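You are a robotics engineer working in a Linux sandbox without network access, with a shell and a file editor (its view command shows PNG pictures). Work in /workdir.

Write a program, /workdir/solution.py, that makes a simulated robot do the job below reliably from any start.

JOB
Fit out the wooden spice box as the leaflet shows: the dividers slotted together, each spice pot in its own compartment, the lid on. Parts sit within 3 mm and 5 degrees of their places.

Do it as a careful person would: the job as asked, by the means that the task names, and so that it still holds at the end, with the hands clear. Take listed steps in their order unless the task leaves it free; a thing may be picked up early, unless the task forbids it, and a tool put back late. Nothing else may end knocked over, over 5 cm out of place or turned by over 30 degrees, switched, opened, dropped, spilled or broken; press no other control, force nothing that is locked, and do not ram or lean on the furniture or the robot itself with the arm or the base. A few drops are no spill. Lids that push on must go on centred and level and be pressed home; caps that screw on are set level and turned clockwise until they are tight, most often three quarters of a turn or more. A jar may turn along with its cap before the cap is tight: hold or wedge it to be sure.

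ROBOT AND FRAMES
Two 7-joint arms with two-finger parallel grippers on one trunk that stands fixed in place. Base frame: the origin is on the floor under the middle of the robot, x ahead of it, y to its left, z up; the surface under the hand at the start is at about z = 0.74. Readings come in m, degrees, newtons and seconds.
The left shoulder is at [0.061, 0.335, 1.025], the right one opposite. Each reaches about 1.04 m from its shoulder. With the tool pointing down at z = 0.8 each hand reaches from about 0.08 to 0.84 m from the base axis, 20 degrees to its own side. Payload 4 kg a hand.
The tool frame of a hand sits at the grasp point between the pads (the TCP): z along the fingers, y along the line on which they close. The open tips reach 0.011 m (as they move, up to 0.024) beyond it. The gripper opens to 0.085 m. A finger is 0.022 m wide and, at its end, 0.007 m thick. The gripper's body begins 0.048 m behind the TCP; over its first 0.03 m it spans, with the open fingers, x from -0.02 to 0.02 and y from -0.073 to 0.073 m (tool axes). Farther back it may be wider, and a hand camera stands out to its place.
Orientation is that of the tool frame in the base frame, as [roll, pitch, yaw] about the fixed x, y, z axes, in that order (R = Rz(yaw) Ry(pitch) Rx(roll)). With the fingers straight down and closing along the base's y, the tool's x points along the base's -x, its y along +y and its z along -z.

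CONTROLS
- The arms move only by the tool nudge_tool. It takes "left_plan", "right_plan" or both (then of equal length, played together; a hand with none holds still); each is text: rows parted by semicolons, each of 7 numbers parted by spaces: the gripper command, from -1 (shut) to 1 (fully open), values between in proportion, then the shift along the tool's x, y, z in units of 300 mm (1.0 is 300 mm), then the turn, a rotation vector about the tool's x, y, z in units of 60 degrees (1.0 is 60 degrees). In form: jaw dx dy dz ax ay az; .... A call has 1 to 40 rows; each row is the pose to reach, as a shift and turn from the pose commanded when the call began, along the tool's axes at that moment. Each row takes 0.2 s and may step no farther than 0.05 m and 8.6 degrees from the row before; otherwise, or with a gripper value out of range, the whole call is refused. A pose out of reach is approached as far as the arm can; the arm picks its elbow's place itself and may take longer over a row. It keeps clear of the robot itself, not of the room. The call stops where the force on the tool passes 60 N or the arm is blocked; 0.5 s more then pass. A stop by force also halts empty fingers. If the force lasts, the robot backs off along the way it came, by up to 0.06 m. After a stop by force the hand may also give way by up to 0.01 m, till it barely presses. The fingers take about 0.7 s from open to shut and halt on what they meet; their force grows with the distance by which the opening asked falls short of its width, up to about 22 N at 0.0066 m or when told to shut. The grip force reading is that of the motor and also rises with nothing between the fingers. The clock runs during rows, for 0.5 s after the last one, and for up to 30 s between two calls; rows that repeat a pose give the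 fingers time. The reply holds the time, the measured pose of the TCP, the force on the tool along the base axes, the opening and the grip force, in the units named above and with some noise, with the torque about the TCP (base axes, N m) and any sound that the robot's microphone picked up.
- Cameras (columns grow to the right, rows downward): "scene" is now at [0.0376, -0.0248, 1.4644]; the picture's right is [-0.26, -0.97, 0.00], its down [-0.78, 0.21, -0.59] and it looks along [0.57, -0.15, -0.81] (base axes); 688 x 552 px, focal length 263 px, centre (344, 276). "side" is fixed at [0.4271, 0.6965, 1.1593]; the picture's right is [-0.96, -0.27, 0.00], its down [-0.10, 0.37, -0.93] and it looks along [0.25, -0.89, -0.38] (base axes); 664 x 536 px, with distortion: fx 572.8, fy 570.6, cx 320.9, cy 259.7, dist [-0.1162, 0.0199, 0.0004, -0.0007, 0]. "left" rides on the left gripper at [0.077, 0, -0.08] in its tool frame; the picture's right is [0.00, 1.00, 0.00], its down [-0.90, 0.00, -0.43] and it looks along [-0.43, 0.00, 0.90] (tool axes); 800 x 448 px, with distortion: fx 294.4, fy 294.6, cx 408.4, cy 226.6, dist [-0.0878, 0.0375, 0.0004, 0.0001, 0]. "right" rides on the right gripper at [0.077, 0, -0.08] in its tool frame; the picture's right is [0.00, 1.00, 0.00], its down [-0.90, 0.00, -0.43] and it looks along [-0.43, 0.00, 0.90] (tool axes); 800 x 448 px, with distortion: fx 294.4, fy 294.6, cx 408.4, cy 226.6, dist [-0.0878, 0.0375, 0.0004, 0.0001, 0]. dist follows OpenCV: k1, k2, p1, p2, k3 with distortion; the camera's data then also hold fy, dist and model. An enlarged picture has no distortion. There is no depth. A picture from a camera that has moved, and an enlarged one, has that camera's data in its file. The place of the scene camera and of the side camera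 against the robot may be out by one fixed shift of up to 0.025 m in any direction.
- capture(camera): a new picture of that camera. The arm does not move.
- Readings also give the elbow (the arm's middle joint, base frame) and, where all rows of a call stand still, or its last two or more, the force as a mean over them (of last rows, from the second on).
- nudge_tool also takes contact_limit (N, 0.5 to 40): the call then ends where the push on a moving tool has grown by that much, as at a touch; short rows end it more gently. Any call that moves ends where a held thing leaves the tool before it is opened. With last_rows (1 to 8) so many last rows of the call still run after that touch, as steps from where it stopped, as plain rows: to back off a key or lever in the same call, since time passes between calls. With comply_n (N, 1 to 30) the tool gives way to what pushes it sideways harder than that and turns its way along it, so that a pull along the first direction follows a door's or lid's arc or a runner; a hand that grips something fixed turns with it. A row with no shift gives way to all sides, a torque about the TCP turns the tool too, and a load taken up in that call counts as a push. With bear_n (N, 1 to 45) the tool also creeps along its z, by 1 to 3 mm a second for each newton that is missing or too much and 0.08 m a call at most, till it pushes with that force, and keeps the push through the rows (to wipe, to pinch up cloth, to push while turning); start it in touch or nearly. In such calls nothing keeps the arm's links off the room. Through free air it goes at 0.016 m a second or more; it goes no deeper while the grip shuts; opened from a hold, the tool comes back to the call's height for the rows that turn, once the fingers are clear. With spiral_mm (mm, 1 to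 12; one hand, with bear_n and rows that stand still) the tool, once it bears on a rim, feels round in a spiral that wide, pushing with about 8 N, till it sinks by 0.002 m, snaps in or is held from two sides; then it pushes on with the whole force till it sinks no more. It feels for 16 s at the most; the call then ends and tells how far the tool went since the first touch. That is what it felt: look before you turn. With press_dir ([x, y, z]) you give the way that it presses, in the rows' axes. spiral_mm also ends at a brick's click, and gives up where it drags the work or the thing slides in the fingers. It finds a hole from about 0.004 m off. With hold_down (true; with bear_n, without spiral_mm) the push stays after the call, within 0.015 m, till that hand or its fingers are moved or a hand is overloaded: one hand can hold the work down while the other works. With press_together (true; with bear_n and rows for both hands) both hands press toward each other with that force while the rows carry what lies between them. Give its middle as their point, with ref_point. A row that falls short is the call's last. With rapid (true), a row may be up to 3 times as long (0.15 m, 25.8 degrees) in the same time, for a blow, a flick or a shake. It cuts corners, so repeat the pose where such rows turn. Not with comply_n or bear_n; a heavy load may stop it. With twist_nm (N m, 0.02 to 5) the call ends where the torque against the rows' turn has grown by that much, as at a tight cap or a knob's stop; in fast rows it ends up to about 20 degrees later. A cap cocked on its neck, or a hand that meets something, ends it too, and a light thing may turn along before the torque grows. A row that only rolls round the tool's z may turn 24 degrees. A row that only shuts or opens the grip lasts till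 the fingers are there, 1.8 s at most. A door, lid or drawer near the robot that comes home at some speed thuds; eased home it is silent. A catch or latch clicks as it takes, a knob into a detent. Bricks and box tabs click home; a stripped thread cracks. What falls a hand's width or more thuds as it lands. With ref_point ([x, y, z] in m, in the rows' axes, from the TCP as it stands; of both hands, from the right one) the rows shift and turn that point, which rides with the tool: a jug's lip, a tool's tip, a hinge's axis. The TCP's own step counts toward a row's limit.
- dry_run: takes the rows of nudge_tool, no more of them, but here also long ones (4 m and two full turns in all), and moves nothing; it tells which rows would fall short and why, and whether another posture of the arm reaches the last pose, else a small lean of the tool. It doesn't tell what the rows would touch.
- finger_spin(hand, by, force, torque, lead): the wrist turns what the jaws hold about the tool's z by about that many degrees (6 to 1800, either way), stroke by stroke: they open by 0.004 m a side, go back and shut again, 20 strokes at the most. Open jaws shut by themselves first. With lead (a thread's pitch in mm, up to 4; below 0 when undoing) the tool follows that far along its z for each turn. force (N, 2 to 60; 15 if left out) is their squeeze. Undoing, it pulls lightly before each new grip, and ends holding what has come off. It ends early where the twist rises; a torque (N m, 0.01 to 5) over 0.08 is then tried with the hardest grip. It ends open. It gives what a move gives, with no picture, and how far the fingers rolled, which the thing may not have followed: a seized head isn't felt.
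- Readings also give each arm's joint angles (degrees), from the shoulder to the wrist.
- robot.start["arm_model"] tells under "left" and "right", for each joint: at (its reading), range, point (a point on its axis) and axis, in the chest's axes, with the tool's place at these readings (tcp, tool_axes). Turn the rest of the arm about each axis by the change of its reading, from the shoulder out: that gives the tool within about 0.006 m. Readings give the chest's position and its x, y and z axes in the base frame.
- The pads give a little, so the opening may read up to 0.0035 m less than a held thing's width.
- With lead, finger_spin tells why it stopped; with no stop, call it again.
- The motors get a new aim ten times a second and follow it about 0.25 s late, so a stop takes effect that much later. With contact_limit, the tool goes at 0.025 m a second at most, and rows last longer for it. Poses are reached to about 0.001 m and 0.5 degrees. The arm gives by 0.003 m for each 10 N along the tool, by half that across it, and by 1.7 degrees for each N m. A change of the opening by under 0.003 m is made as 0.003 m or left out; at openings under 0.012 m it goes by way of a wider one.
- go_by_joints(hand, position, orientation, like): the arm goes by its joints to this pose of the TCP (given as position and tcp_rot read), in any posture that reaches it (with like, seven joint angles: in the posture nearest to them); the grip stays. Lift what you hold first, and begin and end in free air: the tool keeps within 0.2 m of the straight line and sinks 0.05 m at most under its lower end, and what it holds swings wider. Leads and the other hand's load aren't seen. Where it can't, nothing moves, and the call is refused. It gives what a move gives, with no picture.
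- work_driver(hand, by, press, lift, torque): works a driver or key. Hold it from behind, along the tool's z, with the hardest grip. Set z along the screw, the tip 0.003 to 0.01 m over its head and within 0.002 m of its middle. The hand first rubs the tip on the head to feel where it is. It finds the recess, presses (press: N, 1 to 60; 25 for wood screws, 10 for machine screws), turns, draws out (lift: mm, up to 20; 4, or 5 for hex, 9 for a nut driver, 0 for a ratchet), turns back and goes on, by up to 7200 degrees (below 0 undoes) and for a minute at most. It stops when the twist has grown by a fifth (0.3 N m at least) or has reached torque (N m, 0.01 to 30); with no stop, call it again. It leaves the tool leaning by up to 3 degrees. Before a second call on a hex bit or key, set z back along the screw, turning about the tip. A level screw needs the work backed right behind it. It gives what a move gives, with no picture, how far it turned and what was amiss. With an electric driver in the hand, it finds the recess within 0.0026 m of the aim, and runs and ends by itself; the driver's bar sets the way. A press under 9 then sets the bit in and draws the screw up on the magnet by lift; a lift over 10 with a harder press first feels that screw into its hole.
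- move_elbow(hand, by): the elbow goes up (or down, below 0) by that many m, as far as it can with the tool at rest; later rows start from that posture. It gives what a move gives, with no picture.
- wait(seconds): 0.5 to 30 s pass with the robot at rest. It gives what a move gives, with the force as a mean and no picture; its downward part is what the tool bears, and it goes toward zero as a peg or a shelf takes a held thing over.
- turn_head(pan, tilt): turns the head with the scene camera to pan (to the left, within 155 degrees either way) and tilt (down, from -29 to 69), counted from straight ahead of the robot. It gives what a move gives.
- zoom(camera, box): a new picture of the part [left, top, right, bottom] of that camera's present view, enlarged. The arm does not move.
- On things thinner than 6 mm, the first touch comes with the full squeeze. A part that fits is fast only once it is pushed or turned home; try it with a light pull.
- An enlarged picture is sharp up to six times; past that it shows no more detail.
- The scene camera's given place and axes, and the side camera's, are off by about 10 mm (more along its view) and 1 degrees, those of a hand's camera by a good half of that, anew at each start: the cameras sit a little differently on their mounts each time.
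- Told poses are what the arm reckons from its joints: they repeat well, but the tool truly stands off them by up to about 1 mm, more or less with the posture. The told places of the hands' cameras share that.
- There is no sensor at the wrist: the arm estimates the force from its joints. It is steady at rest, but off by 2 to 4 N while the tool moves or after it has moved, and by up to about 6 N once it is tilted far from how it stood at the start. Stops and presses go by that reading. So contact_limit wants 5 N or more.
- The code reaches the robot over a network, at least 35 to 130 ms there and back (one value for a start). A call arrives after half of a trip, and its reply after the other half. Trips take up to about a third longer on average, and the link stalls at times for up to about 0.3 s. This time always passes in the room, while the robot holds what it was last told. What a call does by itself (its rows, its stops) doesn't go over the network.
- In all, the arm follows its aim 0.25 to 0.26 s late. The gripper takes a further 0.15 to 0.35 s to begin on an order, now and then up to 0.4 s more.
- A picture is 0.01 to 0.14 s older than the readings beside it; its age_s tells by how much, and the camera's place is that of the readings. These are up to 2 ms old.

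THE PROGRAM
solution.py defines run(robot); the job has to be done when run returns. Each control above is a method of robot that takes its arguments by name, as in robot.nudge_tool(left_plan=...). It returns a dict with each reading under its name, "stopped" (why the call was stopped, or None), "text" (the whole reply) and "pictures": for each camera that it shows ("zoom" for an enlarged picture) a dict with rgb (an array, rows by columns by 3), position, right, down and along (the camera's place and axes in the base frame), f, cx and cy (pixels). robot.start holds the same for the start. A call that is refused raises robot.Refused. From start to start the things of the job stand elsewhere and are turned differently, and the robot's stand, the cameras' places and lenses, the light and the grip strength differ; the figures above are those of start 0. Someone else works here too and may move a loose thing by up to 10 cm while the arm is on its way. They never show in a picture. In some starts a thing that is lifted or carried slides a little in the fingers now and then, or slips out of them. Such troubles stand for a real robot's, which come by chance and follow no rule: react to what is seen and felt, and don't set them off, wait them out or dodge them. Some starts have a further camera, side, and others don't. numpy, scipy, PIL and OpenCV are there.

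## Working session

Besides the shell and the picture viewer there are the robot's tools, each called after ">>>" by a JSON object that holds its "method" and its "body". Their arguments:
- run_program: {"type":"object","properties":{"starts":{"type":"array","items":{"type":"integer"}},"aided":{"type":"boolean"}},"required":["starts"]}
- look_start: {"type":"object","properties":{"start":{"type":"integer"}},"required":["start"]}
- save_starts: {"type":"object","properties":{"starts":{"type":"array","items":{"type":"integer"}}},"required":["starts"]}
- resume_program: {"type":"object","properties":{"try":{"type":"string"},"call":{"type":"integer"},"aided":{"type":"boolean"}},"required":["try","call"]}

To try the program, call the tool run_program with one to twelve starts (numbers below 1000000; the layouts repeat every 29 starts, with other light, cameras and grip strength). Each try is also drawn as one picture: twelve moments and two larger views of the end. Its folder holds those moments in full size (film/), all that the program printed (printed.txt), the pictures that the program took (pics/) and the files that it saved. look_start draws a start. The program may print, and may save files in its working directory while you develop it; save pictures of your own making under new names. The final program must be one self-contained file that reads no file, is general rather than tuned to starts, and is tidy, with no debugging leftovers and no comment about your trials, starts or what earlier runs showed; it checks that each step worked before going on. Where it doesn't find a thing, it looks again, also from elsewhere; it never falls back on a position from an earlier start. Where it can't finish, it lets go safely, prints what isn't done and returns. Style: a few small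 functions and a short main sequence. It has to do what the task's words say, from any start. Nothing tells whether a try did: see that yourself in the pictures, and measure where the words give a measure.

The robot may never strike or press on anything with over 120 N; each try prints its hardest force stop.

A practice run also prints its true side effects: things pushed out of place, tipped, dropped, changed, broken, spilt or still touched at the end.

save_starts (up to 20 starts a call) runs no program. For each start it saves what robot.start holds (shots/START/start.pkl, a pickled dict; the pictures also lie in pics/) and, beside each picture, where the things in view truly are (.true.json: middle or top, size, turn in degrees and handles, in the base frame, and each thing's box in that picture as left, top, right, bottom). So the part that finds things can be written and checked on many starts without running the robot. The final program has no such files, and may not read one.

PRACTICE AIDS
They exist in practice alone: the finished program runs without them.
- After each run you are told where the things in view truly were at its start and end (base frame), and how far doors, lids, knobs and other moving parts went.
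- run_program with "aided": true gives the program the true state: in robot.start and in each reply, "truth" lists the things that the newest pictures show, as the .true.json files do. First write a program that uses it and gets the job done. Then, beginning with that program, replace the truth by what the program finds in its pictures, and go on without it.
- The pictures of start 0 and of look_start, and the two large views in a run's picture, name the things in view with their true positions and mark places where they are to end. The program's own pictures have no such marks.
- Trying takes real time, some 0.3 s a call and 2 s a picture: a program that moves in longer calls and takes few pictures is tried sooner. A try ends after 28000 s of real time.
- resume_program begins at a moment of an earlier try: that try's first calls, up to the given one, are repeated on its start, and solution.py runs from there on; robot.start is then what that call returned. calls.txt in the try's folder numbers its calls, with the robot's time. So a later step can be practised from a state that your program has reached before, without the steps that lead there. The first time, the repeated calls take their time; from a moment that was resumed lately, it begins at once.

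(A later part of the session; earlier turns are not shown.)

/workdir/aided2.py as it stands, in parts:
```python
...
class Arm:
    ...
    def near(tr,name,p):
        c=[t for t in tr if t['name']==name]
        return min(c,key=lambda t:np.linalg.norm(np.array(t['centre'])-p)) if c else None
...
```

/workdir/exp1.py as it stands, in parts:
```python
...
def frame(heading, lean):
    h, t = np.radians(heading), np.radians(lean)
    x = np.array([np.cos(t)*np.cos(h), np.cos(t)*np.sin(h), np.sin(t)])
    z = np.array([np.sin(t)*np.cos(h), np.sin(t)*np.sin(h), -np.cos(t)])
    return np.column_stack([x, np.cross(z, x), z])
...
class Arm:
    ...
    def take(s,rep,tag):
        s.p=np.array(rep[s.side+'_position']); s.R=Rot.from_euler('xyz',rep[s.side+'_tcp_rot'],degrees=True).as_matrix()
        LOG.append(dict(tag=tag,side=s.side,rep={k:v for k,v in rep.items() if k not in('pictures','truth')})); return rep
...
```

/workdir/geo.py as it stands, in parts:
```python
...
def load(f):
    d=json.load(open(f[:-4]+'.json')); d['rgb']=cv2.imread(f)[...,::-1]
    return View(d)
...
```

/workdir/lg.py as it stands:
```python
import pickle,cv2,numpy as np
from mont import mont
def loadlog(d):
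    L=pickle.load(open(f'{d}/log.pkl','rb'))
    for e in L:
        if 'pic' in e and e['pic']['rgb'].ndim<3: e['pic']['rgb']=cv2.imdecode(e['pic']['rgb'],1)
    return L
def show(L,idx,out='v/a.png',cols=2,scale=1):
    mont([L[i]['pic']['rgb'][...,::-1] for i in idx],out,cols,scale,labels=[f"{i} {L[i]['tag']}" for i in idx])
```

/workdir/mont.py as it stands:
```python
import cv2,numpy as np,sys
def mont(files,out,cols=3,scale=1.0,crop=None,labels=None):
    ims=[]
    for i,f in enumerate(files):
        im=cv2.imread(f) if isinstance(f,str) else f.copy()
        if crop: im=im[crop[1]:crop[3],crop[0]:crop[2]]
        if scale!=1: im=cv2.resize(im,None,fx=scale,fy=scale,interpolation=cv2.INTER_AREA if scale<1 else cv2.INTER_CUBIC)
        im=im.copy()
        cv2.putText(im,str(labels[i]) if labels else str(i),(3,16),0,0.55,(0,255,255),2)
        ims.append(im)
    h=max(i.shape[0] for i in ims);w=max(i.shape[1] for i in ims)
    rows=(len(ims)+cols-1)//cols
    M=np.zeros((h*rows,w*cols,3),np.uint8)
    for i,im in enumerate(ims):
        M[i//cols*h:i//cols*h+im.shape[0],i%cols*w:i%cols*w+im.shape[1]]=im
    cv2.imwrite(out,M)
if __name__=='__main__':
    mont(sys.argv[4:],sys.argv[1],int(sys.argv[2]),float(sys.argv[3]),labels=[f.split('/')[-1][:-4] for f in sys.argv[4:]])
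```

```bash
cd /workdir && cat > p1_vision.py <<'E'
"""Fits out the spice box as its leaflet shows: dividers, pots, lid."""
from collections import namedtuple

import cv2
import numpy as np
from numpy.linalg import inv, norm
from scipy.ndimage import gaussian_filter1d
from scipy.optimize import linear_sum_assignment
from scipy.spatial.transform import Rotation

UP = np.array([0.0, 0.0, 1.0])


# ---------------------------------------------------------------- poses (4 x 4, metres and degrees)

def matrix(axes, position):
    out = np.eye(4)
    out[:3, :3], out[:3, 3] = axes, position
    return out


def pose(x=0.0, y=0.0, z=0.0, yaw=0.0):
    return matrix(Rotation.from_euler("z", yaw, degrees=True).as_matrix(), [x, y, z])


def from_twist(twist):
    return matrix(Rotation.from_rotvec(twist[3:]).as_matrix(), twist[:3])


def to_twist(place):
    return np.r_[place[:3, 3], Rotation.from_matrix(place[:3, :3]).as_rotvec()]


def carry(place, points):
    return points @ place[:3, :3].T + place[:3, 3]


def yaw_of(place):
    return np.degrees(np.arctan2(place[1, 0], place[0, 0]))


def tilt_of(place):
    return np.degrees(np.arccos(min(place[2, 2], 1.0)))


def apart(a, b):
    """Distance between two places, seen from above."""
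    return norm(a[:2, 3] - b[:2, 3])


def wrap(angle, period):
    return (angle + period / 2) % period - period / 2


# ---------------------------------------------------------------- outlines: rows of point, outward normal, by-hue flag

def line(x, y, z, nx, ny, by_hue=0):
    return np.column_stack(np.broadcast_arrays(x, y, z, nx, ny, 0, by_hue)).astype(float)


def moved(outline, place):
    return np.column_stack([carry(place, outline[:, :3]), outline[:, 3:6] @ place[:3, :3].T, outline[:, 6]])


def square(half, z=0.0):
    side = line(half, np.linspace(0.005 - half, half - 0.005, 60), z, 1, 0)
    return np.vstack([moved(side, pose(yaw=yaw)) for yaw in (0, 90, 180, 270)])


def circle(radius, z=0.0):
    angle = np.linspace(0, 2 * np.pi, 72, endpoint=False)
    return line(radius * np.cos(angle), radius * np.sin(angle), z, np.cos(angle), np.sin(angle))


def strip(half_length, half_width, chamfer):
    half = np.vstack([line(np.linspace(-0.094, 0.094, 60), half_width, 0, 0, 1),
                      line(half_length, np.linspace(-0.0015, 0.0015, 15), -chamfer, 1, 0, by_hue=1)])
    return np.vstack([half, moved(half, pose(yaw=180))])


# ---------------------------------------------------------------- seeing

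def camera_pose(picture):
    axes = np.column_stack([picture["right"], picture["down"], picture["along"]])
    return matrix(Rotation.from_matrix(axes).as_matrix(), picture["position"])


class View:
    """A hand camera's picture that tells the colour of any point of the room."""

    def __init__(self, picture, camera, tool, width):
        self.rgb = cv2.GaussianBlur(picture["rgb"].astype(np.float32), (0, 0), 0.6)
        self.camera, self.tool, self.width = camera, tool, width
        self.focal = np.array([picture["f"], picture.get("fy", picture["f"])])
        self.centre = np.array([picture["cx"], picture["cy"]]) - 0.5
        self.lens = picture.get("dist", [0] * 5)

    def pixels(self, points):
        local = carry(inv(self.camera), points)
        x, y = np.moveaxis(np.clip(local[..., :2] / np.maximum(local[..., 2:], 1e-3), -3, 3), -1, 0)
        k1, k2, p1, p2, k3 = self.lens
        r = x * x + y * y
        gain = 1 + r * (k1 + r * (k2 + r * k3))
        return self.centre + self.focal * np.stack([x * gain + 2 * p1 * x * y + p2 * (r + 2 * x * x),
                                                    y * gain + 2 * p2 * x * y + p1 * (r + 2 * y * y)], -1)

    def behind_fingers(self, points):
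        eye = carry(inv(self.tool), self.camera[:3, 3])
        ray = carry(inv(self.tool), points) - eye
        hit = eye + ray * (0.015 - eye[0]) / np.minimum(ray[..., :1], -1e-6)
        y, z = np.abs(hit[..., 1]) - self.width / 2, hit[..., 2]
        outer = np.interp(z, [-0.055, -0.018, -0.012, 0.02], [0.058, 0.036, 0.019, 0.012])
        return (z < 0.02) & (y < outer) & ((y > -0.17 * self.width - 0.001) | (z < -0.045))

    def colours(self, points):
        """RGB at a grid (rows x columns x 3) of points; NaN where they are out of sight."""
        out = cv2.remap(self.rgb, self.pixels(points).astype(np.float32), None, cv2.INTER_LINEAR,
                        borderValue=(np.nan,) * 3)
        out[self.behind_fingers(points)] = np.nan
        return out


def search(view, outline, around, reach, yaws=(0,), cell=0.001, count=1):
    """The places within reach (x, y) of `around`, at its height, where the outline fits best, with their scores."""
    size = int(norm(outline[:, :2], axis=1).max() / cell) + 2
    xs, ys = (around[k, 3] + cell * np.arange(-n, n + 1)
              for k, n in enumerate((np.broadcast_to(reach, 2) / cell).astype(int) + size))
    plan = np.log(view.colours(np.stack(np.broadcast_arrays(xs[:, None], ys, around[2, 3]), -1)) + 25)
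    slope = np.nan_to_num(cv2.Sobel(plan, -1, 0, 1) + 1j * cv2.Sobel(plan, -1, 1, 0))
    field = (slope ** 2).sum(2) / ((np.abs(slope) ** 2).sum(2) + 0.1)
    scores = []
    for yaw in yaws:
        turned = moved(outline, pose(yaw=yaw))
        kernel = np.zeros((2 * size + 1,) * 2, complex)
        np.add.at(kernel, tuple(np.rint(turned[:, :2] / cell).astype(int).T + size),
                  (turned[:, 3] + 1j * turned[:, 4]) ** 2 / len(turned))
        scores.append(sum(cv2.filter2D(part(field), -1, part(kernel).copy())
                          for part in (np.real, np.imag))[size:-size, size:-size])
    best, turn, found = np.max(scores, 0), np.argmax(scores, 0), []
    for _ in range(count):
        i, j = np.unravel_index(best.argmax(), best.shape)
        found.append((pose(xs[i + size], ys[j + size], around[2, 3], yaws[turn[i, j]]), best[i, j]))
        cv2.circle(best, (int(j), int(i)), int(0.048 / cell), -1, -1)
    return found


def edges(view, outline, reach):
    """For the outline's points in sight: the normal of the sight plane through the edge seen near each,
    how far that plane lies from the point, and whether there is such an edge."""
    points, normals = outline[:, :3], outline[:, 3:6]
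    eye = view.camera[:3, 3]
    step = 0.5 * np.median((points - eye) @ view.camera[:3, 2]) / view.focal[0]
    n = max(int(reach / step), 3) + 4
    profile = view.colours(points[:, None] + step * np.arange(-n, n + 1)[:, None] * normals[:, None])
    seen = np.isfinite(profile).all((1, 2))
    points, normals, by_hue, profile = points[seen], normals[seen], outline[seen, 6], profile[seen]
    slope = gaussian_filter1d(profile, 1.2, axis=1, order=1)
    inside = profile[:, :1] / (norm(profile[:, :1], axis=2, keepdims=True) + 1)
    slope -= by_hue[:, None, None] * (slope * inside).sum(2, keepdims=True) * inside
    strength = norm(slope, axis=2)
    k = strength[:, 3:-3].argmax(1) + 3
    before, peak, after = (strength[np.arange(len(k)), k + d] for d in (-1, 0, 1))
    offset = step * (k - n + np.clip(0.5 * (before - after) / np.minimum(before - 2 * peak + after, -1e-6), -1, 1))
    planes = np.cross(points + offset[:, None] * normals - eye, np.cross(UP, normals))
    planes /= norm(planes, axis=1, keepdims=True)
    return points, planes, offset * (planes * normals).sum(1), (peak > 1.2) & (peak >= np.maximum(before, after))


def levers(points, planes, frame):
    """How a small twist of a frame moves points that ride with it toward the planes."""
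    local = planes @ frame[:3, :3]
    return np.hstack([local, np.cross(carry(inv(frame), points), local)])


def fit(views, outline, place, slack, reaches=(0.003, 0.0015, 0.001), mount_slack=np.zeros(6)):
    """Moves a place, by about its slack (a twist), till the outline lies on the edges in the views.
    With mount_slack the cameras' common error is found too. Returns the place, the share of the
    outline in sight that fits, and that error."""
    scale, first, state = np.r_[slack, mount_slack], [view.camera for view in views], np.zeros(12)
    for reach in reaches:
        now, rows = place @ from_twist(scale[:6] * state[:6]), []
        for view, camera in zip(views, first):
            view.camera = camera @ from_twist(scale[6:] * state[6:])
            points, planes, gaps, found = edges(view, moved(outline, now), reach)
            rows.append(np.column_stack([levers(points, planes, now), -levers(points, planes, view.camera), gaps, found]))
        rows = np.vstack(rows)
        gains, gaps, found = rows[:, :12] * scale, rows[:, 12], rows[:, 13]
        change = np.zeros(12)
        for spread in np.geomspace(reach, max(reach / 6, 0.0002), 8):
            weights = found / (spread ** 2 + (gaps - gains @ change) ** 2)
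            change = np.linalg.solve(gains.T * weights @ gains + np.eye(12), gains.T * weights @ gaps - state)
        state += change
    share = (found * (np.abs(gaps - gains @ change) < 0.0006)).sum() / max(len(rows), len(outline) / 5)
    return place @ from_twist(scale[:6] * state[:6]), share, from_twist(scale[6:] * state[6:])
E
cat > t_common.py <<'E'
import pickle,glob,time,json
from p1_vision import *
from lg import loadlog
def tool_of(rep,side): return matrix(Rotation.from_euler('xyz',rep[side+'_tcp_rot'],degrees=True).as_matrix(),rep[side+'_position'])
def mkview(e,trim=np.eye(4)):
    return View(e['pic'],camera_pose(e['pic'])@trim,tool_of(e['rep'],e['side']),e['rep'][e['side']+'_width'])
def true(e,name,near=None):
    c=[t for t in e['truth'] if t['name']==name]
    if near is not None and c: return min(c,key=lambda t:norm(np.array(t['centre'][:2])-near[:2]))
    return c[0] if c else None
FLAT=np.array([.01,.01,0,0,0,.05])
def draw(v,outl,im=None,col=(255,0,255),k=1):
    if im is None: im=cv2.resize(np.clip(v.rgb,0,255).astype(np.uint8),None,fx=k,fy=k,interpolation=cv2.INTER_CUBIC)
    for p,h in zip(v.pixels(outl[:,:3]),v.behind_fingers(outl[:,:3])):
        if not h: cv2.circle(im,tuple(np.rint((p+.5)*k-.5).astype(int).tolist()),0 if k<2 else 1,col,-1)
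    return im
E
cat > t_cal.py <<'E'
from t_common import *
BOX=square(0.108);TR={}
for d in sorted(glob.glob('runs/007*')):
    L=loadlog(d)
    for side in('left','right'):
        E=[e for e in L if e['tag']=='cal' and e['side']==side]
        t=true(E[0],'spice box');B=pose(*t['centre'][:2],.808,wrap(t['yaw'],90))
        V=[mkview(e) for e in E];t0=time.time()
        P,sh,trim=fit(V,BOX,B,FLAT,(0.012,0.008,0.005,0.003,0.002,0.001,0.001),np.r_[[.007]*3,[.012]*3])
        tw=to_twist(trim);TR[d,side]=trim
        each=[fit([mkview(e,trim)],BOX,P,FLAT)[0] for e in E]
        print(d[-7:],side,'err',((P-B)[:2,3]*1000).round(1),'%.1f'%(yaw_of(P)-yaw_of(B)),'share %.2f'%sh,(tw[:3]*1000).round(1),np.degrees(tw[3:]).round(2),[round(apart(p,P)*1000,2) for p in each],'%.2fs'%(time.time()-t0))
pickle.dump(TR,open('trims.pkl','wb'))
v=mkview(E[0],trim);g=np.stack(np.meshgrid(np.arange(800.),np.arange(448.)),-1)
from mont import mont
ims=[]
for tag in('survey','div_low','pot_over','lid_hover'):
    e=[e for e in L if e['tag']==tag][0];v=mkview(e,TR[d,e['side']])
    K=np.array([[v.focal[0],0,v.centre[0]],[0,v.focal[1],v.centre[1]],[0,0,1]])
    n=cv2.undistortPoints(g.reshape(-1,1,2),K,np.array(v.lens)).reshape(448,800,2)
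    m=v.behind_fingers(carry(v.camera,np.dstack([n,np.ones((448,800))])))
    im=e['pic']['rgb'].copy();im[m,0]+=80;ims.append(im[200:,:,::-1])
mont(ims,'v/a.png',2,0.8)
E
python3 t_cal.py
```

```text
start15 left err [0.9 0.5] -2.0 share 0.99 [-2.2  0.3 -3.9] [0.13 0.08 1.51] [np.float64(0.07), np.float64(0.05), np.float64(0.02)] 0.06s
start15 right err [ 0.2 -0.7] -0.7 share 0.99 [ 7.1 -4.6  2. ] [ 0.04 -0.33  0.56] [np.float64(0.06), np.float64(0.03), np.float64(0.02)] 0.05s
start17 left err [-1.3  0.4] 1.0 share 0.99 [-2.6 -3.6 -8.8] [ 0.29  0.24 -1.96] [np.float64(0.03), np.float64(0.04), np.float64(0.03)] 0.05s
start17 right err [-1.8 -0. ] -0.4 share 0.98 [ 5.9 -4.6 -0.5] [ 0.71 -0.38  0.04] [np.float64(0.14), np.float64(0.16), np.float64(0.18)] 0.05s
_start2 left err [0.1 0.7] 0.6 share 0.97 [-4.6 -5.6  0.8] [ 0.02  0.05 -0.38] [np.float64(0.02), np.float64(0.03), np.float64(0.03)] 0.05s
_start2 right err [0.4 0.5] -0.4 share 0.96 [-0.1 -1.3 -4.3] [-0.1   0.32  0.44] [np.float64(0.05), np.float64(0.07), np.float64(0.05)] 0.05s
start22 left err [-0.  -0.1] -0.2 share 1.00 [6.3 1.  0.8] [ 0.24 -0.25  0.71] [np.float64(0.06), np.float64(0.08), np.float64(0.05)] 0.05s
start22 right err [-0.7  0.6] 1.3 share 0.98 [-5.  -3.5 -7.6] [ 0.08  0.15 -0.94] [np.float64(0.01), np.float64(0.02), np.float64(0.07)] 0.05s
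start23 left err [ 0.7 -0.7] -1.6 share 0.98 [-1.3 -3.  15.1] [-0.27  0.44  1.45] [np.float64(0.03), np.float64(0.07), np.float64(0.03)] 0.05s
start23 right err [0.7 0.7] 0.5 share 0.98 [-0.2  3.3 -2.4] [ 0.16 -0.07 -0.38] [np.float64(0.01), np.float64(0.03), np.float64(0.05)] 0.05s
start25 left err [0.5 0.5] -0.6 share 0.97 [ 0.7 -2.  -3.5] [0.07 0.53 0.42] [np.float64(0.02), np.float64(0.01), np.float64(0.01)] 0.05s
start25 right err [-0.3 -0.8] -0.5 share 0.96 [-0.3  3.7 -1.8] [-0.34 -0.13  0.03] [np.float64(0.12), np.float64(0.07), np.float64(0.11)] 0.05s
_start4 left err [ 0. -1.] 0.4 share 1.00 [ 5.3 -0.9  6. ] [-0.26  0.3  -0.22] [np.float64(0.01), np.float64(0.01), np.float64(0.01)] 0.05s
_start4 right err [ 0.8 -0.1] 0.9 share 0.99 [ 2.  -9.1 -4.2] [ 0.58  0.11 -0.96] [np.float64(0.09), np.float64(0.14), np.float64(0.08)] 0.05s
_start9 left err [-0.4  0. ] 0.6 share 0.99 [-1.5 -0.5  1.4] [ 0.67 -0.22 -0.34] [np.float64(0.01), np.float64(0.04), np.float64(0.03)] 0.05s
_start9 right err [-0.6  0.5] 0.9 share 1.00 [ 5.5 -3.3  5.3] [ 0.08 -0.2  -0.88] [np.float64(0.13), np.float64(0.09), np.float64(0.08)] 0.05s
```

View /workdir/v/a.png

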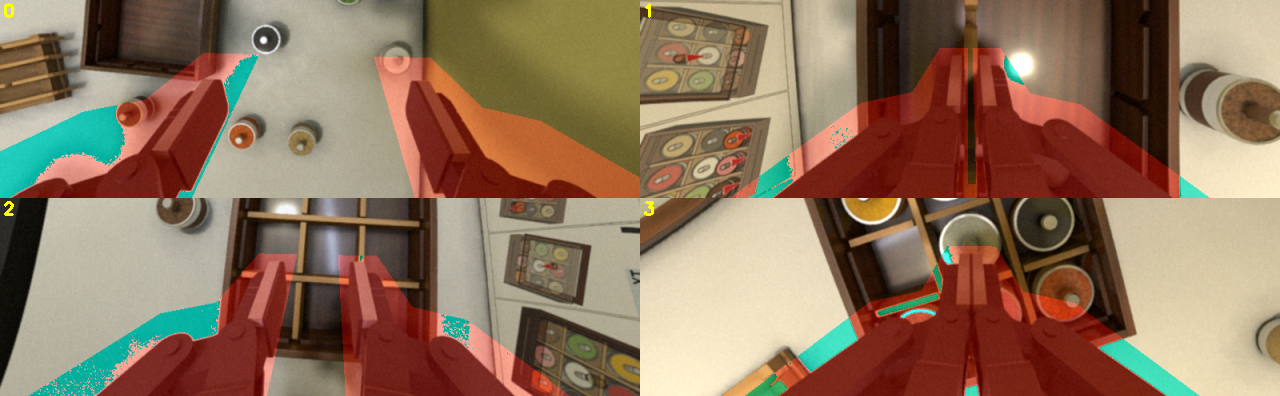

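```bash
cd /workdir && sed -i 's/np.r_\[\[.007\]\*3,\[.012\]\*3\]/np.r_[[.002]*3,[.001]*3]/' t_cal.py && python3 t_cal.py | cut -c1-90 | head -16 && cat > t_div.py <<'E'
from t_common import *
np.set_printoptions(suppress=True,linewidth=200)
TR=pickle.load(open('trims.pkl','rb'));DIV=strip(.0995,.003,.003)
for d in sorted(glob.glob('runs/007*')):
    L=loadlog(d);T=TR[d,'left'];out=''
    for e in L:
        if not e['tag'].startswith('div') or e['tag'] in('div_hoverz','div_done'): continue
        v=mkview(e,T)
        if e['tag']=='div_over':
            t=true(e,'slotted divider',v.tool[:3,3]+.0235*v.tool[:3,2]);h=yaw_of(v.tool)
            G=pose(*t['centre'][:2],.789,h)
            (P,sc),=search(v,DIV,G@pose(.004,-.005),0.012,h+np.arange(-4,4.1,1))
            P,sh,_=fit([v],DIV,P,[.005,.005,.002,0,0,.03])
            out+='\n sc%.2f sh%.2f '%(sc,sh)+str((to_twist(inv(G)@P)*[1e3,1e3,1e3,0,0,57.3])[[0,1,2,5]].round(1))
        elif e['tag'] in('div_near','div_grip'):
            Q,sh,_=fit([v],DIV,P,[.005,.005,0,0,0,.03]);out+=' |%.1f '%sh+str((to_twist(inv(P)@Q)*[1e3,1e3,1e3,0,0,57.3])[[0,1]].round(1))
            hold=inv(v.camera)@Q
        else:
            P=v.camera@hold;Q,sh,_=fit([v],DIV,P,[.005,.001,0,0,0,.003]);out+=' %s %.1f '%(e['tag'][4],sh)+str((to_twist(inv(P)@Q)*[1e3,1e3,1e3,0,0,57.3])[[0,1]].round(2))
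    print(d,out)
E
python3 t_div.py
```

```text
start15 left err [0.7 0.7] -0.5 share 0.99 [-2.   0.3 -3.9] [ 0.08 -0.    0.03] [np.float6
start15 right err [ 0.3 -0.6] -0.3 share 0.99 [ 6.5 -4.9  2. ] [ 0.01 -0.25  0.08] [np.flo
start17 left err [-1.   0.1] -0.9 share 0.99 [-2.2 -4.7 -8.8] [ 0.15  0.25 -0.08] [np.floa
start17 right err [-1.8  0.1] -0.4 share 0.95 [ 4.9 -6.4 -0.3] [ 0.36 -0.19  0.03] [np.flo
_start2 left err [0.1 0.6] 0.3 share 0.98 [-4.4 -5.8  0.8] [ 0.01  0.04 -0.02] [np.float64
_start2 right err [0.5 0.7] 0.0 share 0.96 [ 0.5 -1.2 -4.3] [-0.08  0.19  0.03] [np.float6
start22 left err [-0.1 -0. ] 0.5 share 1.00 [6.  0.7 0.8] [ 0.17 -0.2   0.04] [np.float64(
start22 right err [-0.9  0.4] 0.5 share 0.98 [-4.8 -3.3 -7.6] [ 0.09  0.17 -0.14] [np.floa
start23 left err [ 0.5 -0.5] -0.3 share 0.98 [-0.8 -2.2 15.1] [-0.15  0.28  0.04] [np.floa
start23 right err [0.7 0.6] 0.2 share 0.98 [-0.4  3.1 -2.4] [ 0.11 -0.02 -0.05] [np.float6
start25 left err [0.5 0.6] -0.2 share 0.97 [ 1.4 -2.  -3.5] [ 0.05  0.38 -0.  ] [np.float6
start25 right err [-0.3 -0.8] -0.5 share 0.96 [-0.5  4.3 -1.8] [-0.21 -0.08  0.01] [np.flo
_start4 left err [ 0.1 -1. ] 0.3 share 1.00 [ 5.6 -0.6  6. ] [-0.2   0.25 -0.03] [np.float
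_start4 right err [ 0.7 -0.4] 0.1 share 0.99 [ 2.2 -9.8 -4.2] [ 0.41  0.14 -0.12] [np.floa
_start9 left err [-0.3 -0. ] 0.3 share 1.00 [-1.8 -1.8  1.4] [ 0.43 -0.14  0.  ] [np.float
_start9 right err [-0.8  0.2] 0.1 share 1.00 [ 5.1 -3.   5.3] [ 0.08 -0.06 -0.08] [np.floa
runs/007_start15 
 sc0.78 sh0.97 [-0.7  0.3 -0.9 -0.5] |1.0 [ 0.3 -0.1] |1.0 [ 0.3 -0.7] h 1.0 [0. 0.] l 1.0 [-0.   -0.04] i 1.0 [-0.05  0.02]
 sc0.80 sh0.98 [-0.2  0.2 -0.9 -0.6] |1.0 [ 0.4 -0.1] |1.0 [ 0.5 -0.4] h 1.0 [0.17 0.16] l 0.9 [1.19 0.13] i 1.0 [-0.24  0.18]
 sc0.82 sh0.99 [ 0.   0.4 -0.7 -0.6] |1.0 [ 0.  -0.1] |1.0 [ 0.  -0.6] h 1.0 [0.44 0.05] l 1.0 [-0.07  0.02] i 1.0 [-0.34  0.01]
 sc0.86 sh1.00 [ 1.  -0.  -0.8 -0.4] |1.0 [-0.4  0.3] |1.0 [-0.7  0.2] h 1.0 [ 0.05 -0.02] l 1.0 [ 0.   -0.05] i 1.0 [-0.02 -0.07]
runs/007_start17 
 sc0.84 sh0.98 [ 0.6 -0.7 -0.1 -0.9] |1.0 [-0.1  0.1] |1.0 [0.  1.2] h 1.0 [ 0.02 -0.07] l 1.0 [ 0.01 -0.08] i 1.0 [-0.23 -0.1 ]
 sc0.84 sh0.99 [ 0.1 -0.5 -0.2 -0.5] |1.0 [0.1 0.2] |1.0 [0. 1.] h 0.9 [ 0.3 -0.1] l 1.0 [ 0.04 -0.07] i 0.7 [-0.04 -0.15]
 sc0.85 sh0.99 [ 0.7 -0.6 -0.4 -0.7] |1.0 [0.1 0. ] |1.0 [0.3 1. ] h 1.0 [-0.05 -0.01] l 1.0 [-0.2 -0. ] i 0.8 [ 0.03 -0.03]
 sc0.90 sh1.00 [ 0.2  0.  -0.3 -0.7] |1.0 [ 0.2 -0.2] |1.0 [0.3 0.4] h 1.0 [0.08 0.07] l 0.9 [0.55 0.04] i 1.0 [-0.26 -0.07]
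runs/007_start2 
 sc0.77 sh0.95 [-0.7  0.8 -0.8  0.7] |1.0 [ 0.5 -0.1] |1.0 [1. 0.] h 0.9 [-0.52 -0.16] l 0.9 [-0.54 -0.16] i 1.0 [-0.52  0.01]
 sc0.79 sh0.94 [-0.6  0.1 -0.5  0.6] |1.0 [ 0.4 -0.2] |1.0 [0.3 0.6] h 0.9 [ 0.01 -0.07] l 1.0 [ 0.01 -0.15] i 1.0 [0.02 0.03]
 sc0.80 sh0.95 [-0.3  0.4 -0.5  0.5] |1.0 [0.2 0. ] |1.0 [-0.2  0.5] h 1.0 [-0.07 -0.26] l 1.0 [-0.05 -0.22] i 1.0 [-0.17 -0.27]
 sc0.87 sh0.96 [-0.2  0.3 -0.8  0.9] |1.0 [0.5 0.6] |1.0 [0.5 0.1] h 0.9 [-0.06 -0.06] l 1.0 [-0.02 -0.05] i 1.0 [-0.1  -0.14]
runs/007_start22 
 sc0.76 sh0.93 [ 0.  -0.8 -0.9  0.7] |1.0 [0.3 0.3] |1.0 [0.2 0.2] h 1.0 [-0.  -0.1] l 1.0 [ 0.03 -0.11] i 0.9 [-0.07  0.05]
 sc0.79 sh0.97 [ 0.9 -0.4 -0.9  0.6] |0.9 [-0.  -0.2] |0.9 [-0.3  0.4] h 0.8 [ 0.04 -0.14] l 1.0 [-0.   -0.15] i 1.0 [ 0.12 -0.05]
 sc0.80 sh0.92 [ 0.4 -0.4 -0.9  0.5] |0.9 [0.2 0.7] |1.0 [-0.2  0.4] h 1.0 [-0.05 -0.13] l 1.0 [-0.09 -0.09] i 0.6 [0.27 0.26]
 sc0.83 sh0.97 [ 0.7 -0.1 -0.9  0.6] |0.8 [-0.1  0.2] |0.9 [0.1 0.5] h 0.9 [ 0.02 -0.1 ] l 0.9 [ 0.   -0.11] i 0.6 [0.05 0.19]
runs/007_start23 
 sc0.75 sh0.97 [-1.3  1.5 -1.   0.4] |1.0 [ 1.7 -1.2] |1.0 [ 2.5 -1.5] h 1.0 [ 0.   -0.02] l 1.0 [-0.01 -0.01] i 1.0 [-0.06  0.04]
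 sc0.79 sh0.99 [ 0.5  0.2 -1.  -0. ] |1.0 [ 0.5 -0.3] |1.0 [ 0.5 -0.5] h 1.0 [-0.03  0.01] l 1.0 [-0.03 -0.04] i 1.0 [0.15 0.09]
 sc0.82 sh0.97 [ 0.5  0.7 -1.   0.1] |1.0 [ 0.6 -0.3] |1.0 [ 0.7 -0.4] h 1.0 [-0.02 -0.  ] l 1.0 [-0.02 -0.01] i 1.0 [ 0.43 -0.04]
 sc0.85 sh1.00 [ 0.9  1.  -0.9  0.4] |1.0 [-0.1 -0.5] |1.0 [ 0.2 -1.5] h 1.0 [ 0.06 -0.01] l 1.0 [-0.09  0.02] i 1.0 [0.1  0.03]
runs/007_start25 
 sc0.73 sh0.95 [ 0.2  0.4 -0.8 -0.5] |1.0 [ 0.  -0.3] |1.0 [ 0.2 -0.7] h 1.0 [-0.01 -0.02] l 1.0 [-0.  0.] i 1.0 [-0.3   0.04]
 sc0.80 sh0.97 [-0.3 -0.2 -1.3 -0.3] |1.0 [0.  0.2] |1.0 [ 0.2 -0.2] h 1.0 [0.07 0.03] l 1.0 [0.02 0.05] i 1.0 [-0.13  0.03]
 sc0.80 sh0.96 [-0.9  0.5 -0.9 -0.3] |1.0 [ 0.3 -0.4] |1.0 [ 0.3 -0.4] h 1.0 [-0.01 -0.  ] l 1.0 [-0.   -0.03] i 1.0 [-0.14 -0.07]
 sc0.86 sh0.99 [-0.5  0.2 -0.7 -0.2] |1.0 [ 0.  -0.1] |1.0 [-0.  -0.9] h 1.0 [-0. -0.] l 1.0 [-0.01  0.01] i 1.0 [-0.18  0.04]
runs/007_start4 
 sc0.81 sh0.97 [ 0.5  0.9 -0.2  0.8] |0.9 [ 0.3 -0.5] |1.0 [ 0.3 -1.2] h 1.0 [ 0.03 -0.1 ] l 1.0 [ 0.05 -0.14] i 1.0 [ 0.13 -0.08]
 sc0.78 sh0.94 [ 0.3  1.1 -0.6  1. ] |0.9 [ 0.5 -0.2] |1.0 [ 0.6 -0.6] h 1.0 [ 0.01 -0.02] l 0.9 [ 0.05 -0.03] i 1.0 [0.42 0.03]
 sc0.83 sh0.96 [0.3 1.  0.  0.6] |0.9 [-0.2 -0.5] |1.0 [-0.4 -0.9] h 1.0 [-0.06 -0.08] l 1.0 [-0.06 -0.09] i 0.7 [0.25 0.22]
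 sc0.82 sh0.96 [ 0.3  0.7 -1.   0.9] |0.8 [0.9 0.3] |1.0 [ 1.3 -1. ] h 1.0 [-0.1   0.05] l 1.0 [-0.11  0.  ] i 0.7 [-0.09  0.26]
runs/007_start9 
 sc0.78 sh0.93 [-0.7 -0.5  0.3 -0.3] |1.0 [0.2 0.4] |0.9 [0.4 1.3] h 1.0 [0.   0.05] l 1.0 [-0.03  0.06] i 1.0 [0.14 0.1 ]
 sc0.79 sh0.98 [ 0.3  0.2 -0.7 -0.3] |1.0 [-0.1 -0.3] |1.0 [0.1 0.3] h 1.0 [0.05 0.  ] l 1.0 [-0.01 -0.04] i 1.0 [-0.21  0.01]
 sc0.80 sh0.96 [ 0.1 -0.4 -0.4 -0.3] |1.0 [-0.   0.3] |1.0 [0.3 1.2] h 1.0 [-0.07 -0.02] l 1.0 [-0.06 -0.07] i 1.0 [ 0.22 -0.1 ]
 sc0.86 sh0.99 [-0.7 -0.4 -0.4 -0.1] |1.0 [0.9 0.2] |1.0 [0.7 1.3] h 1.0 [ 0.04 -0.06] l 1.0 [-0.01 -0.06] i 1.0 [0.01 0.01]
```

```bash
cd /workdir && cat > t_lid.py <<'E'
from t_common import *
np.set_printoptions(suppress=True,linewidth=200)
TR=pickle.load(open('trims.pkl','rb'))
from mont import mont
for d in sorted(glob.glob('runs/007*')):
    L=loadlog(d);T=TR[d,'left'];out=d[-7:]
    for half,sg in((.108,1),(.092,-1)):
      for e in L:
        if e['tag'] in('lid_over','lid_near','lid_grip'):
            v=mkview(e,T);t=true(e,'glazed lid');G=pose(*t['centre'][:2],.754,t['yaw'])
            P,sh,_=fit([v],square(half),G,[.005,.005,.003,0,0,.03],(.004,.003,.002,.001))
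            out+=' %.2f z%.1f'%(sh,(P[2,3]-.74)*1000)
      out+=' |'
    print(out,((P-G)[:2,3]*1000).round(1))
L=loadlog('runs/007_start15');e=[e for e in L if e['tag']=='div_near'][0]
S=pickle.load(open('shots/2/start.pkl','rb'))
mont([cv2.resize(e['pic']['rgb'][:300,:260,::-1],None,fx=3,fy=3,interpolation=cv2.INTER_CUBIC),cv2.imread(sorted(glob.glob('runs/007_start15/pics/*zoom.png'))[-1])],'v/a.png',2,0.9)
E
python3 t_lid.py
```

```text
start15 1.00 z14.7 1.00 z14.9 1.00 z14.8 | 0.80 z6.1 0.95 z9.1 0.95 z10.2 | [-0.4  0.4]
start17 1.00 z14.3 1.00 z14.4 1.00 z14.4 | 0.84 z5.7 0.87 z8.5 0.93 z9.8 | [-2.6  0.1]
_start2 1.00 z14.4 1.00 z14.8 1.00 z15.0 | 0.76 z3.5 0.76 z9.1 0.85 z10.7 | [-0.7  0.4]
start22 1.00 z14.7 1.00 z14.6 1.00 z14.8 | 0.53 z4.0 0.94 z8.9 0.99 z10.4 | [-0.9 -0. ]
start23 1.00 z14.4 1.00 z15.1 1.00 z15.0 | 0.69 z4.2 0.90 z10.0 0.94 z11.2 | [-1.   0.4]
start25 1.00 z14.3 1.00 z14.8 1.00 z15.0 | 0.78 z2.0 0.90 z8.9 0.92 z10.4 | [-0.8  0.5]
_start4 1.00 z14.5 1.00 z14.7 1.00 z14.5 | 0.76 z3.2 0.84 z9.3 0.96 z10.3 | [-0.3  0.4]
_start9 0.99 z13.9 1.00 z14.6 1.00 z14.7 | 0.70 z2.1 0.89 z9.1 0.89 z10.4 | [-0.8  0.1]
```

View /workdir/v/a.png

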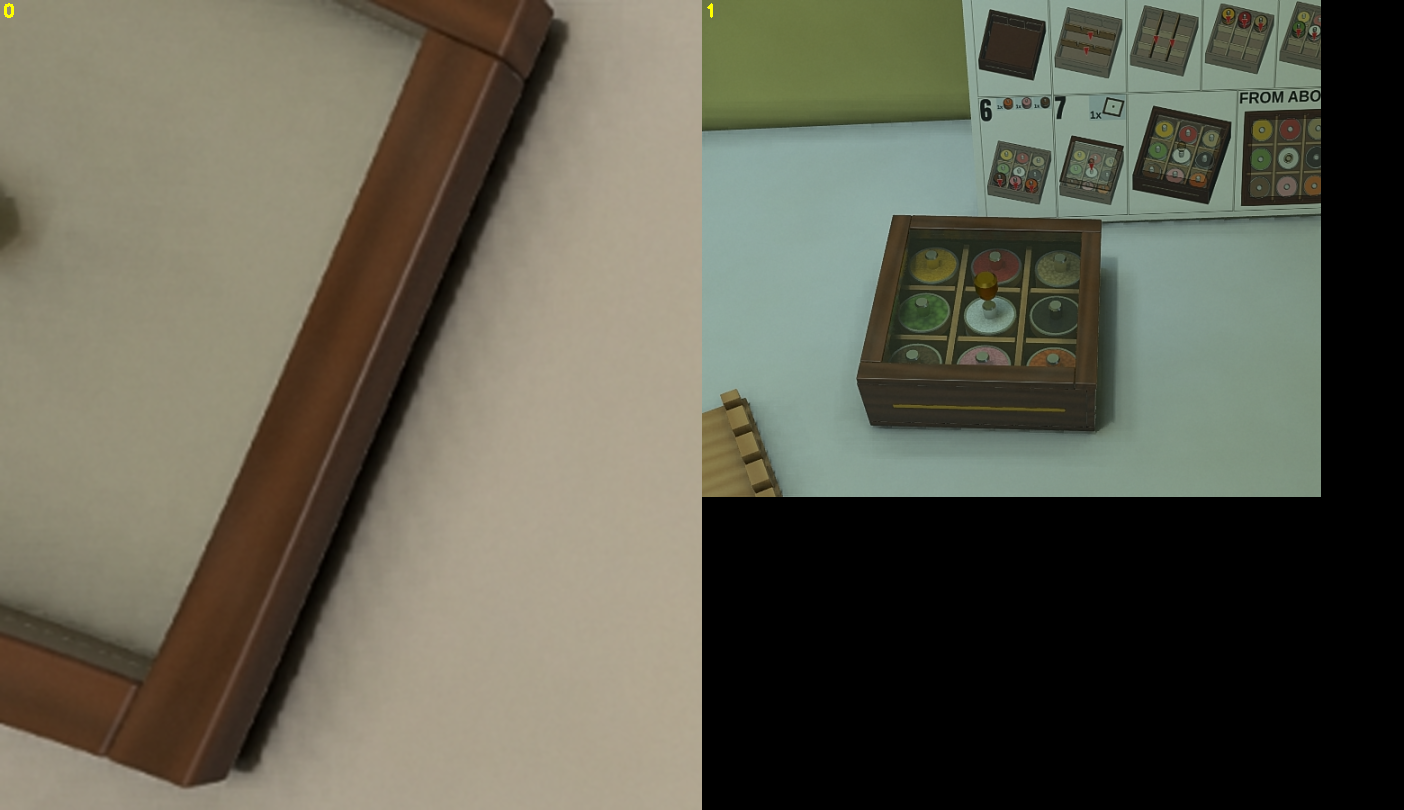

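```bash
cd /workdir && cat > t_glob.py <<'E'
from t_common import *
np.set_printoptions(suppress=True,linewidth=200)
TR=pickle.load(open('trims.pkl','rb'))
DIV=strip(.0995,.003,.003)
RACK=np.vstack([moved(DIV,pose(y=.034*(k-1.5))) for k in range(4)])
BOX=square(.108);LID=np.vstack([square(.108),square(.09)]);POT=np.vstack([circle(.0265),circle(.024)])
for d in sorted(glob.glob('runs/007*')):
    L=loadlog(d);out=d[-7:]
    E=[e for e in L if e['tag']=='survey'];e=E[1]
    for name,O,z,cell,yaws,T in(('spice box',BOX,.808,.004,np.arange(-45,45,2.5),np.eye(4)),('glazed lid',LID,.7547,.003,np.arange(-45,45,2),TR[d,'left']),('divider rest',RACK,.789,.002,np.arange(-180,0,2),TR[d,'left'])):
        t0=time.time();F=search(mkview(e,T),O,pose(.62,.1,z),(.35,.35),yaws,cell,6);t=true(e,name);G=pose(*t['centre'])
        out+=' | %s e%.0f %.2f/%.2f %.1fs'%(name[:5],apart(F[0][0],G)*1000,F[0][1],max([s for p,s in F if apart(p,G)>.06]+[0]),time.time()-t0)
    print(out)
for d in sorted(glob.glob('runs/007*')):
    L=loadlog(d)
    for e in [e for e in L if e['tag'] in('survey','cal') and e['side']=='right'][:2]:
        t0=time.time();v=mkview(e,TR[d,'right']);F=search(v,POT,pose(.62,-.2,.776),(.37,.42),cell=.001,count=12)
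        P=[t for t in e['truth'] if t['name'].endswith('pot')];o=[]
        for p,s in F:
            t=min(P,key=lambda t:apart(p,pose(*t['centre'])));er=apart(p,pose(*t['centre']))*1000
            o.append('%s%.0f:%.2f'%(t['name'][:4],er,s) if er<20 else '--%.2f'%s)
        print(d[-4:],e['tag'][:3],' '.join(o),'%.1fs'%(time.time()-t0))
E
python3 t_glob.py
```

```text
start15 | spice e2 0.74/0.49 0.2s | glaze e4 0.87/0.58 0.4s | divid e376 0.47/0.47 1.3s
start17 | spice e14 0.69/0.48 0.2s | glaze e3 0.91/0.53 0.4s | divid e3 0.41/0.40 1.2s
_start2 | spice e15 0.55/0.54 0.2s | glaze e3 0.83/0.45 0.4s | divid e2 0.77/0.45 1.2s
start22 | spice e6 0.79/0.46 0.2s | glaze e2 0.70/0.56 0.4s | divid e3 0.53/0.43 1.2s
start23 | spice e405 0.56/0.56 0.2s | glaze e2 0.83/0.45 0.4s | divid e1 0.80/0.45 1.1s
start25 | spice e9 0.74/0.53 0.2s | glaze e2 0.81/0.58 0.4s | divid e1 0.45/0.40 1.2s
_start4 | spice e5 0.73/0.56 0.2s | glaze e1 0.90/0.46 0.4s | divid e1 0.72/0.49 1.2s
_start9 | spice e5 0.74/0.54 0.2s | glaze e4 0.90/0.52 0.4s | divid e391 0.37/0.37 1.3s
rt15 sur card0:0.89 salt1:0.88 mace0:0.87 turm1:0.86 chil1:0.85 cumi1:0.78 rock3:0.67 --0.38 --0.38 must7:0.35 --0.34 --0.34 0.2s
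rt15 cal salt3:0.95 turm3:0.93 card2:0.86 --0.58 cumi1:0.58 --0.56 --0.49 --0.47 --0.46 --0.46 --0.45 --0.43 0.2s
rt17 sur turm3:0.87 cori2:0.86 rock5:0.84 card6:0.84 mace5:0.81 chil4:0.78 must7:0.70 salt3:0.53 --0.44 --0.39 --0.33 --0.33 0.2s
rt17 cal turm4:0.95 card2:0.89 rock2:0.84 must4:0.72 --0.53 salt6:0.50 --0.47 --0.47 --0.46 --0.46 --0.45 --0.42 0.2s
art2 sur chil3:0.89 cumi3:0.84 cori1:0.84 card2:0.84 mace2:0.84 must3:0.78 salt1:0.75 rock2:0.69 --0.41 --0.41 --0.37 --0.34 0.2s
art2 cal mace1:0.94 must1:0.93 cori0:0.82 rock1:0.74 --0.58 --0.56 --0.55 --0.54 --0.51 --0.51 --0.46 --0.45 0.2s
rt22 sur must1:0.93 card2:0.91 turm0:0.90 cori1:0.89 chil3:0.85 mace4:0.81 salt2:0.77 rock1:0.72 --0.40 --0.38 --0.36 --0.34 0.2s
rt22 cal turm3:0.95 chil1:0.95 rock1:0.90 card1:0.89 --0.56 --0.53 --0.52 --0.46 --0.45 --0.43 --0.39 --0.38 0.2s
rt23 sur must1:0.94 turm3:0.89 cumi4:0.89 mace3:0.86 card1:0.83 cori1:0.79 salt1:0.78 rock2:0.70 --0.39 --0.33 --0.33 --0.30 0.2s
rt23 cal salt3:0.94 card2:0.89 rock1:0.86 mace4:0.86 cori2:0.79 --0.57 --0.50 --0.48 --0.47 --0.47 --0.47 --0.45 0.2s
rt25 sur cumi2:0.89 turm1:0.85 mace3:0.83 chil3:0.80 card4:0.80 rock3:0.75 cori4:0.75 salt3:0.74 --0.40 --0.39 --0.34 --0.34 0.2s
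rt25 cal cumi3:0.89 salt4:0.89 rock3:0.88 cori3:0.78 card5:0.77 mace5:0.68 --0.54 --0.54 --0.52 --0.49 --0.48 --0.47 0.2s
art4 sur must1:0.96 turm1:0.92 chil2:0.87 cumi2:0.86 card1:0.76 salt2:0.75 cori1:0.75 rock1:0.63 mace4:0.44 --0.39 --0.33 --0.32 0.2s
art4 cal turm2:0.94 cumi2:0.93 chil2:0.93 must2:0.90 salt2:0.85 cori1:0.79 --0.58 --0.52 --0.50 --0.49 --0.47 --0.40 0.2s
art9 sur must1:0.89 turm1:0.88 chil1:0.82 mace2:0.81 card1:0.78 rock1:0.74 cori1:0.73 --0.41 --0.40 --0.40 --0.38 salt12:0.35 0.2s
art9 cal turm1:0.94 rock1:0.87 must1:0.87 card2:0.64 cumi2:0.63 --0.59 --0.54 --0.51 --0.48 --0.45 --0.43 --0.41 0.2s
```

```bash
cd /workdir && cat > t_pot0.py <<'E'
from t_common import *
np.set_printoptions(suppress=True,linewidth=200)
TR=pickle.load(open('trims.pkl','rb'))
from mont import mont
ims=[];rows=[]
for d in sorted(glob.glob('runs/007*')):
    L=loadlog(d)
    for e in [e for e in L if e['tag'] in('cal','pot_over') and e['side']=='right']:
        v=mkview(e,TR[d,'right'])
        for t in e['truth']:
            if t['name'].endswith('pot') and abs(t['centre'][2]-.765)<.002 and t['tilt']==0:
                G=pose(*t['centre'][:2],.776);off=(G-v.camera)[:2,3]/(v.camera[2,3]-.776)
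                if norm(off)>.9: continue
                (P,s),=search(v,np.vstack([circle(.0265),circle(.024)]),G,.008,cell=.0005)
                if s>.7: rows.append([*off,*(P-G)[:2,3]*1000])
                if norm(off)<.2 and e['tag']=='pot_over' and len(ims)<48:
                    g=np.arange(-.035,.035,.0004)
                    ims.append(np.nan_to_num(v.colours(np.stack(np.broadcast_arrays(P[0,3]-g[:,None],P[1,3]-g,.776),-1))).astype(np.uint8)[...,::-1])
rows=np.array(rows);k=(rows[:,:2]*rows[:,2:]).sum()/(rows[:,:2]**2).sum();print(len(rows),'dz',k,np.std(rows[:,2:]-k*rows[:,:2],0))
mont(ims,'v/a.png',10,1,labels=['']*60)
E
python3 t_pot0.py
```

```text
143 dz 0.5793808514828518 [1.09719306 1.04817763]
```

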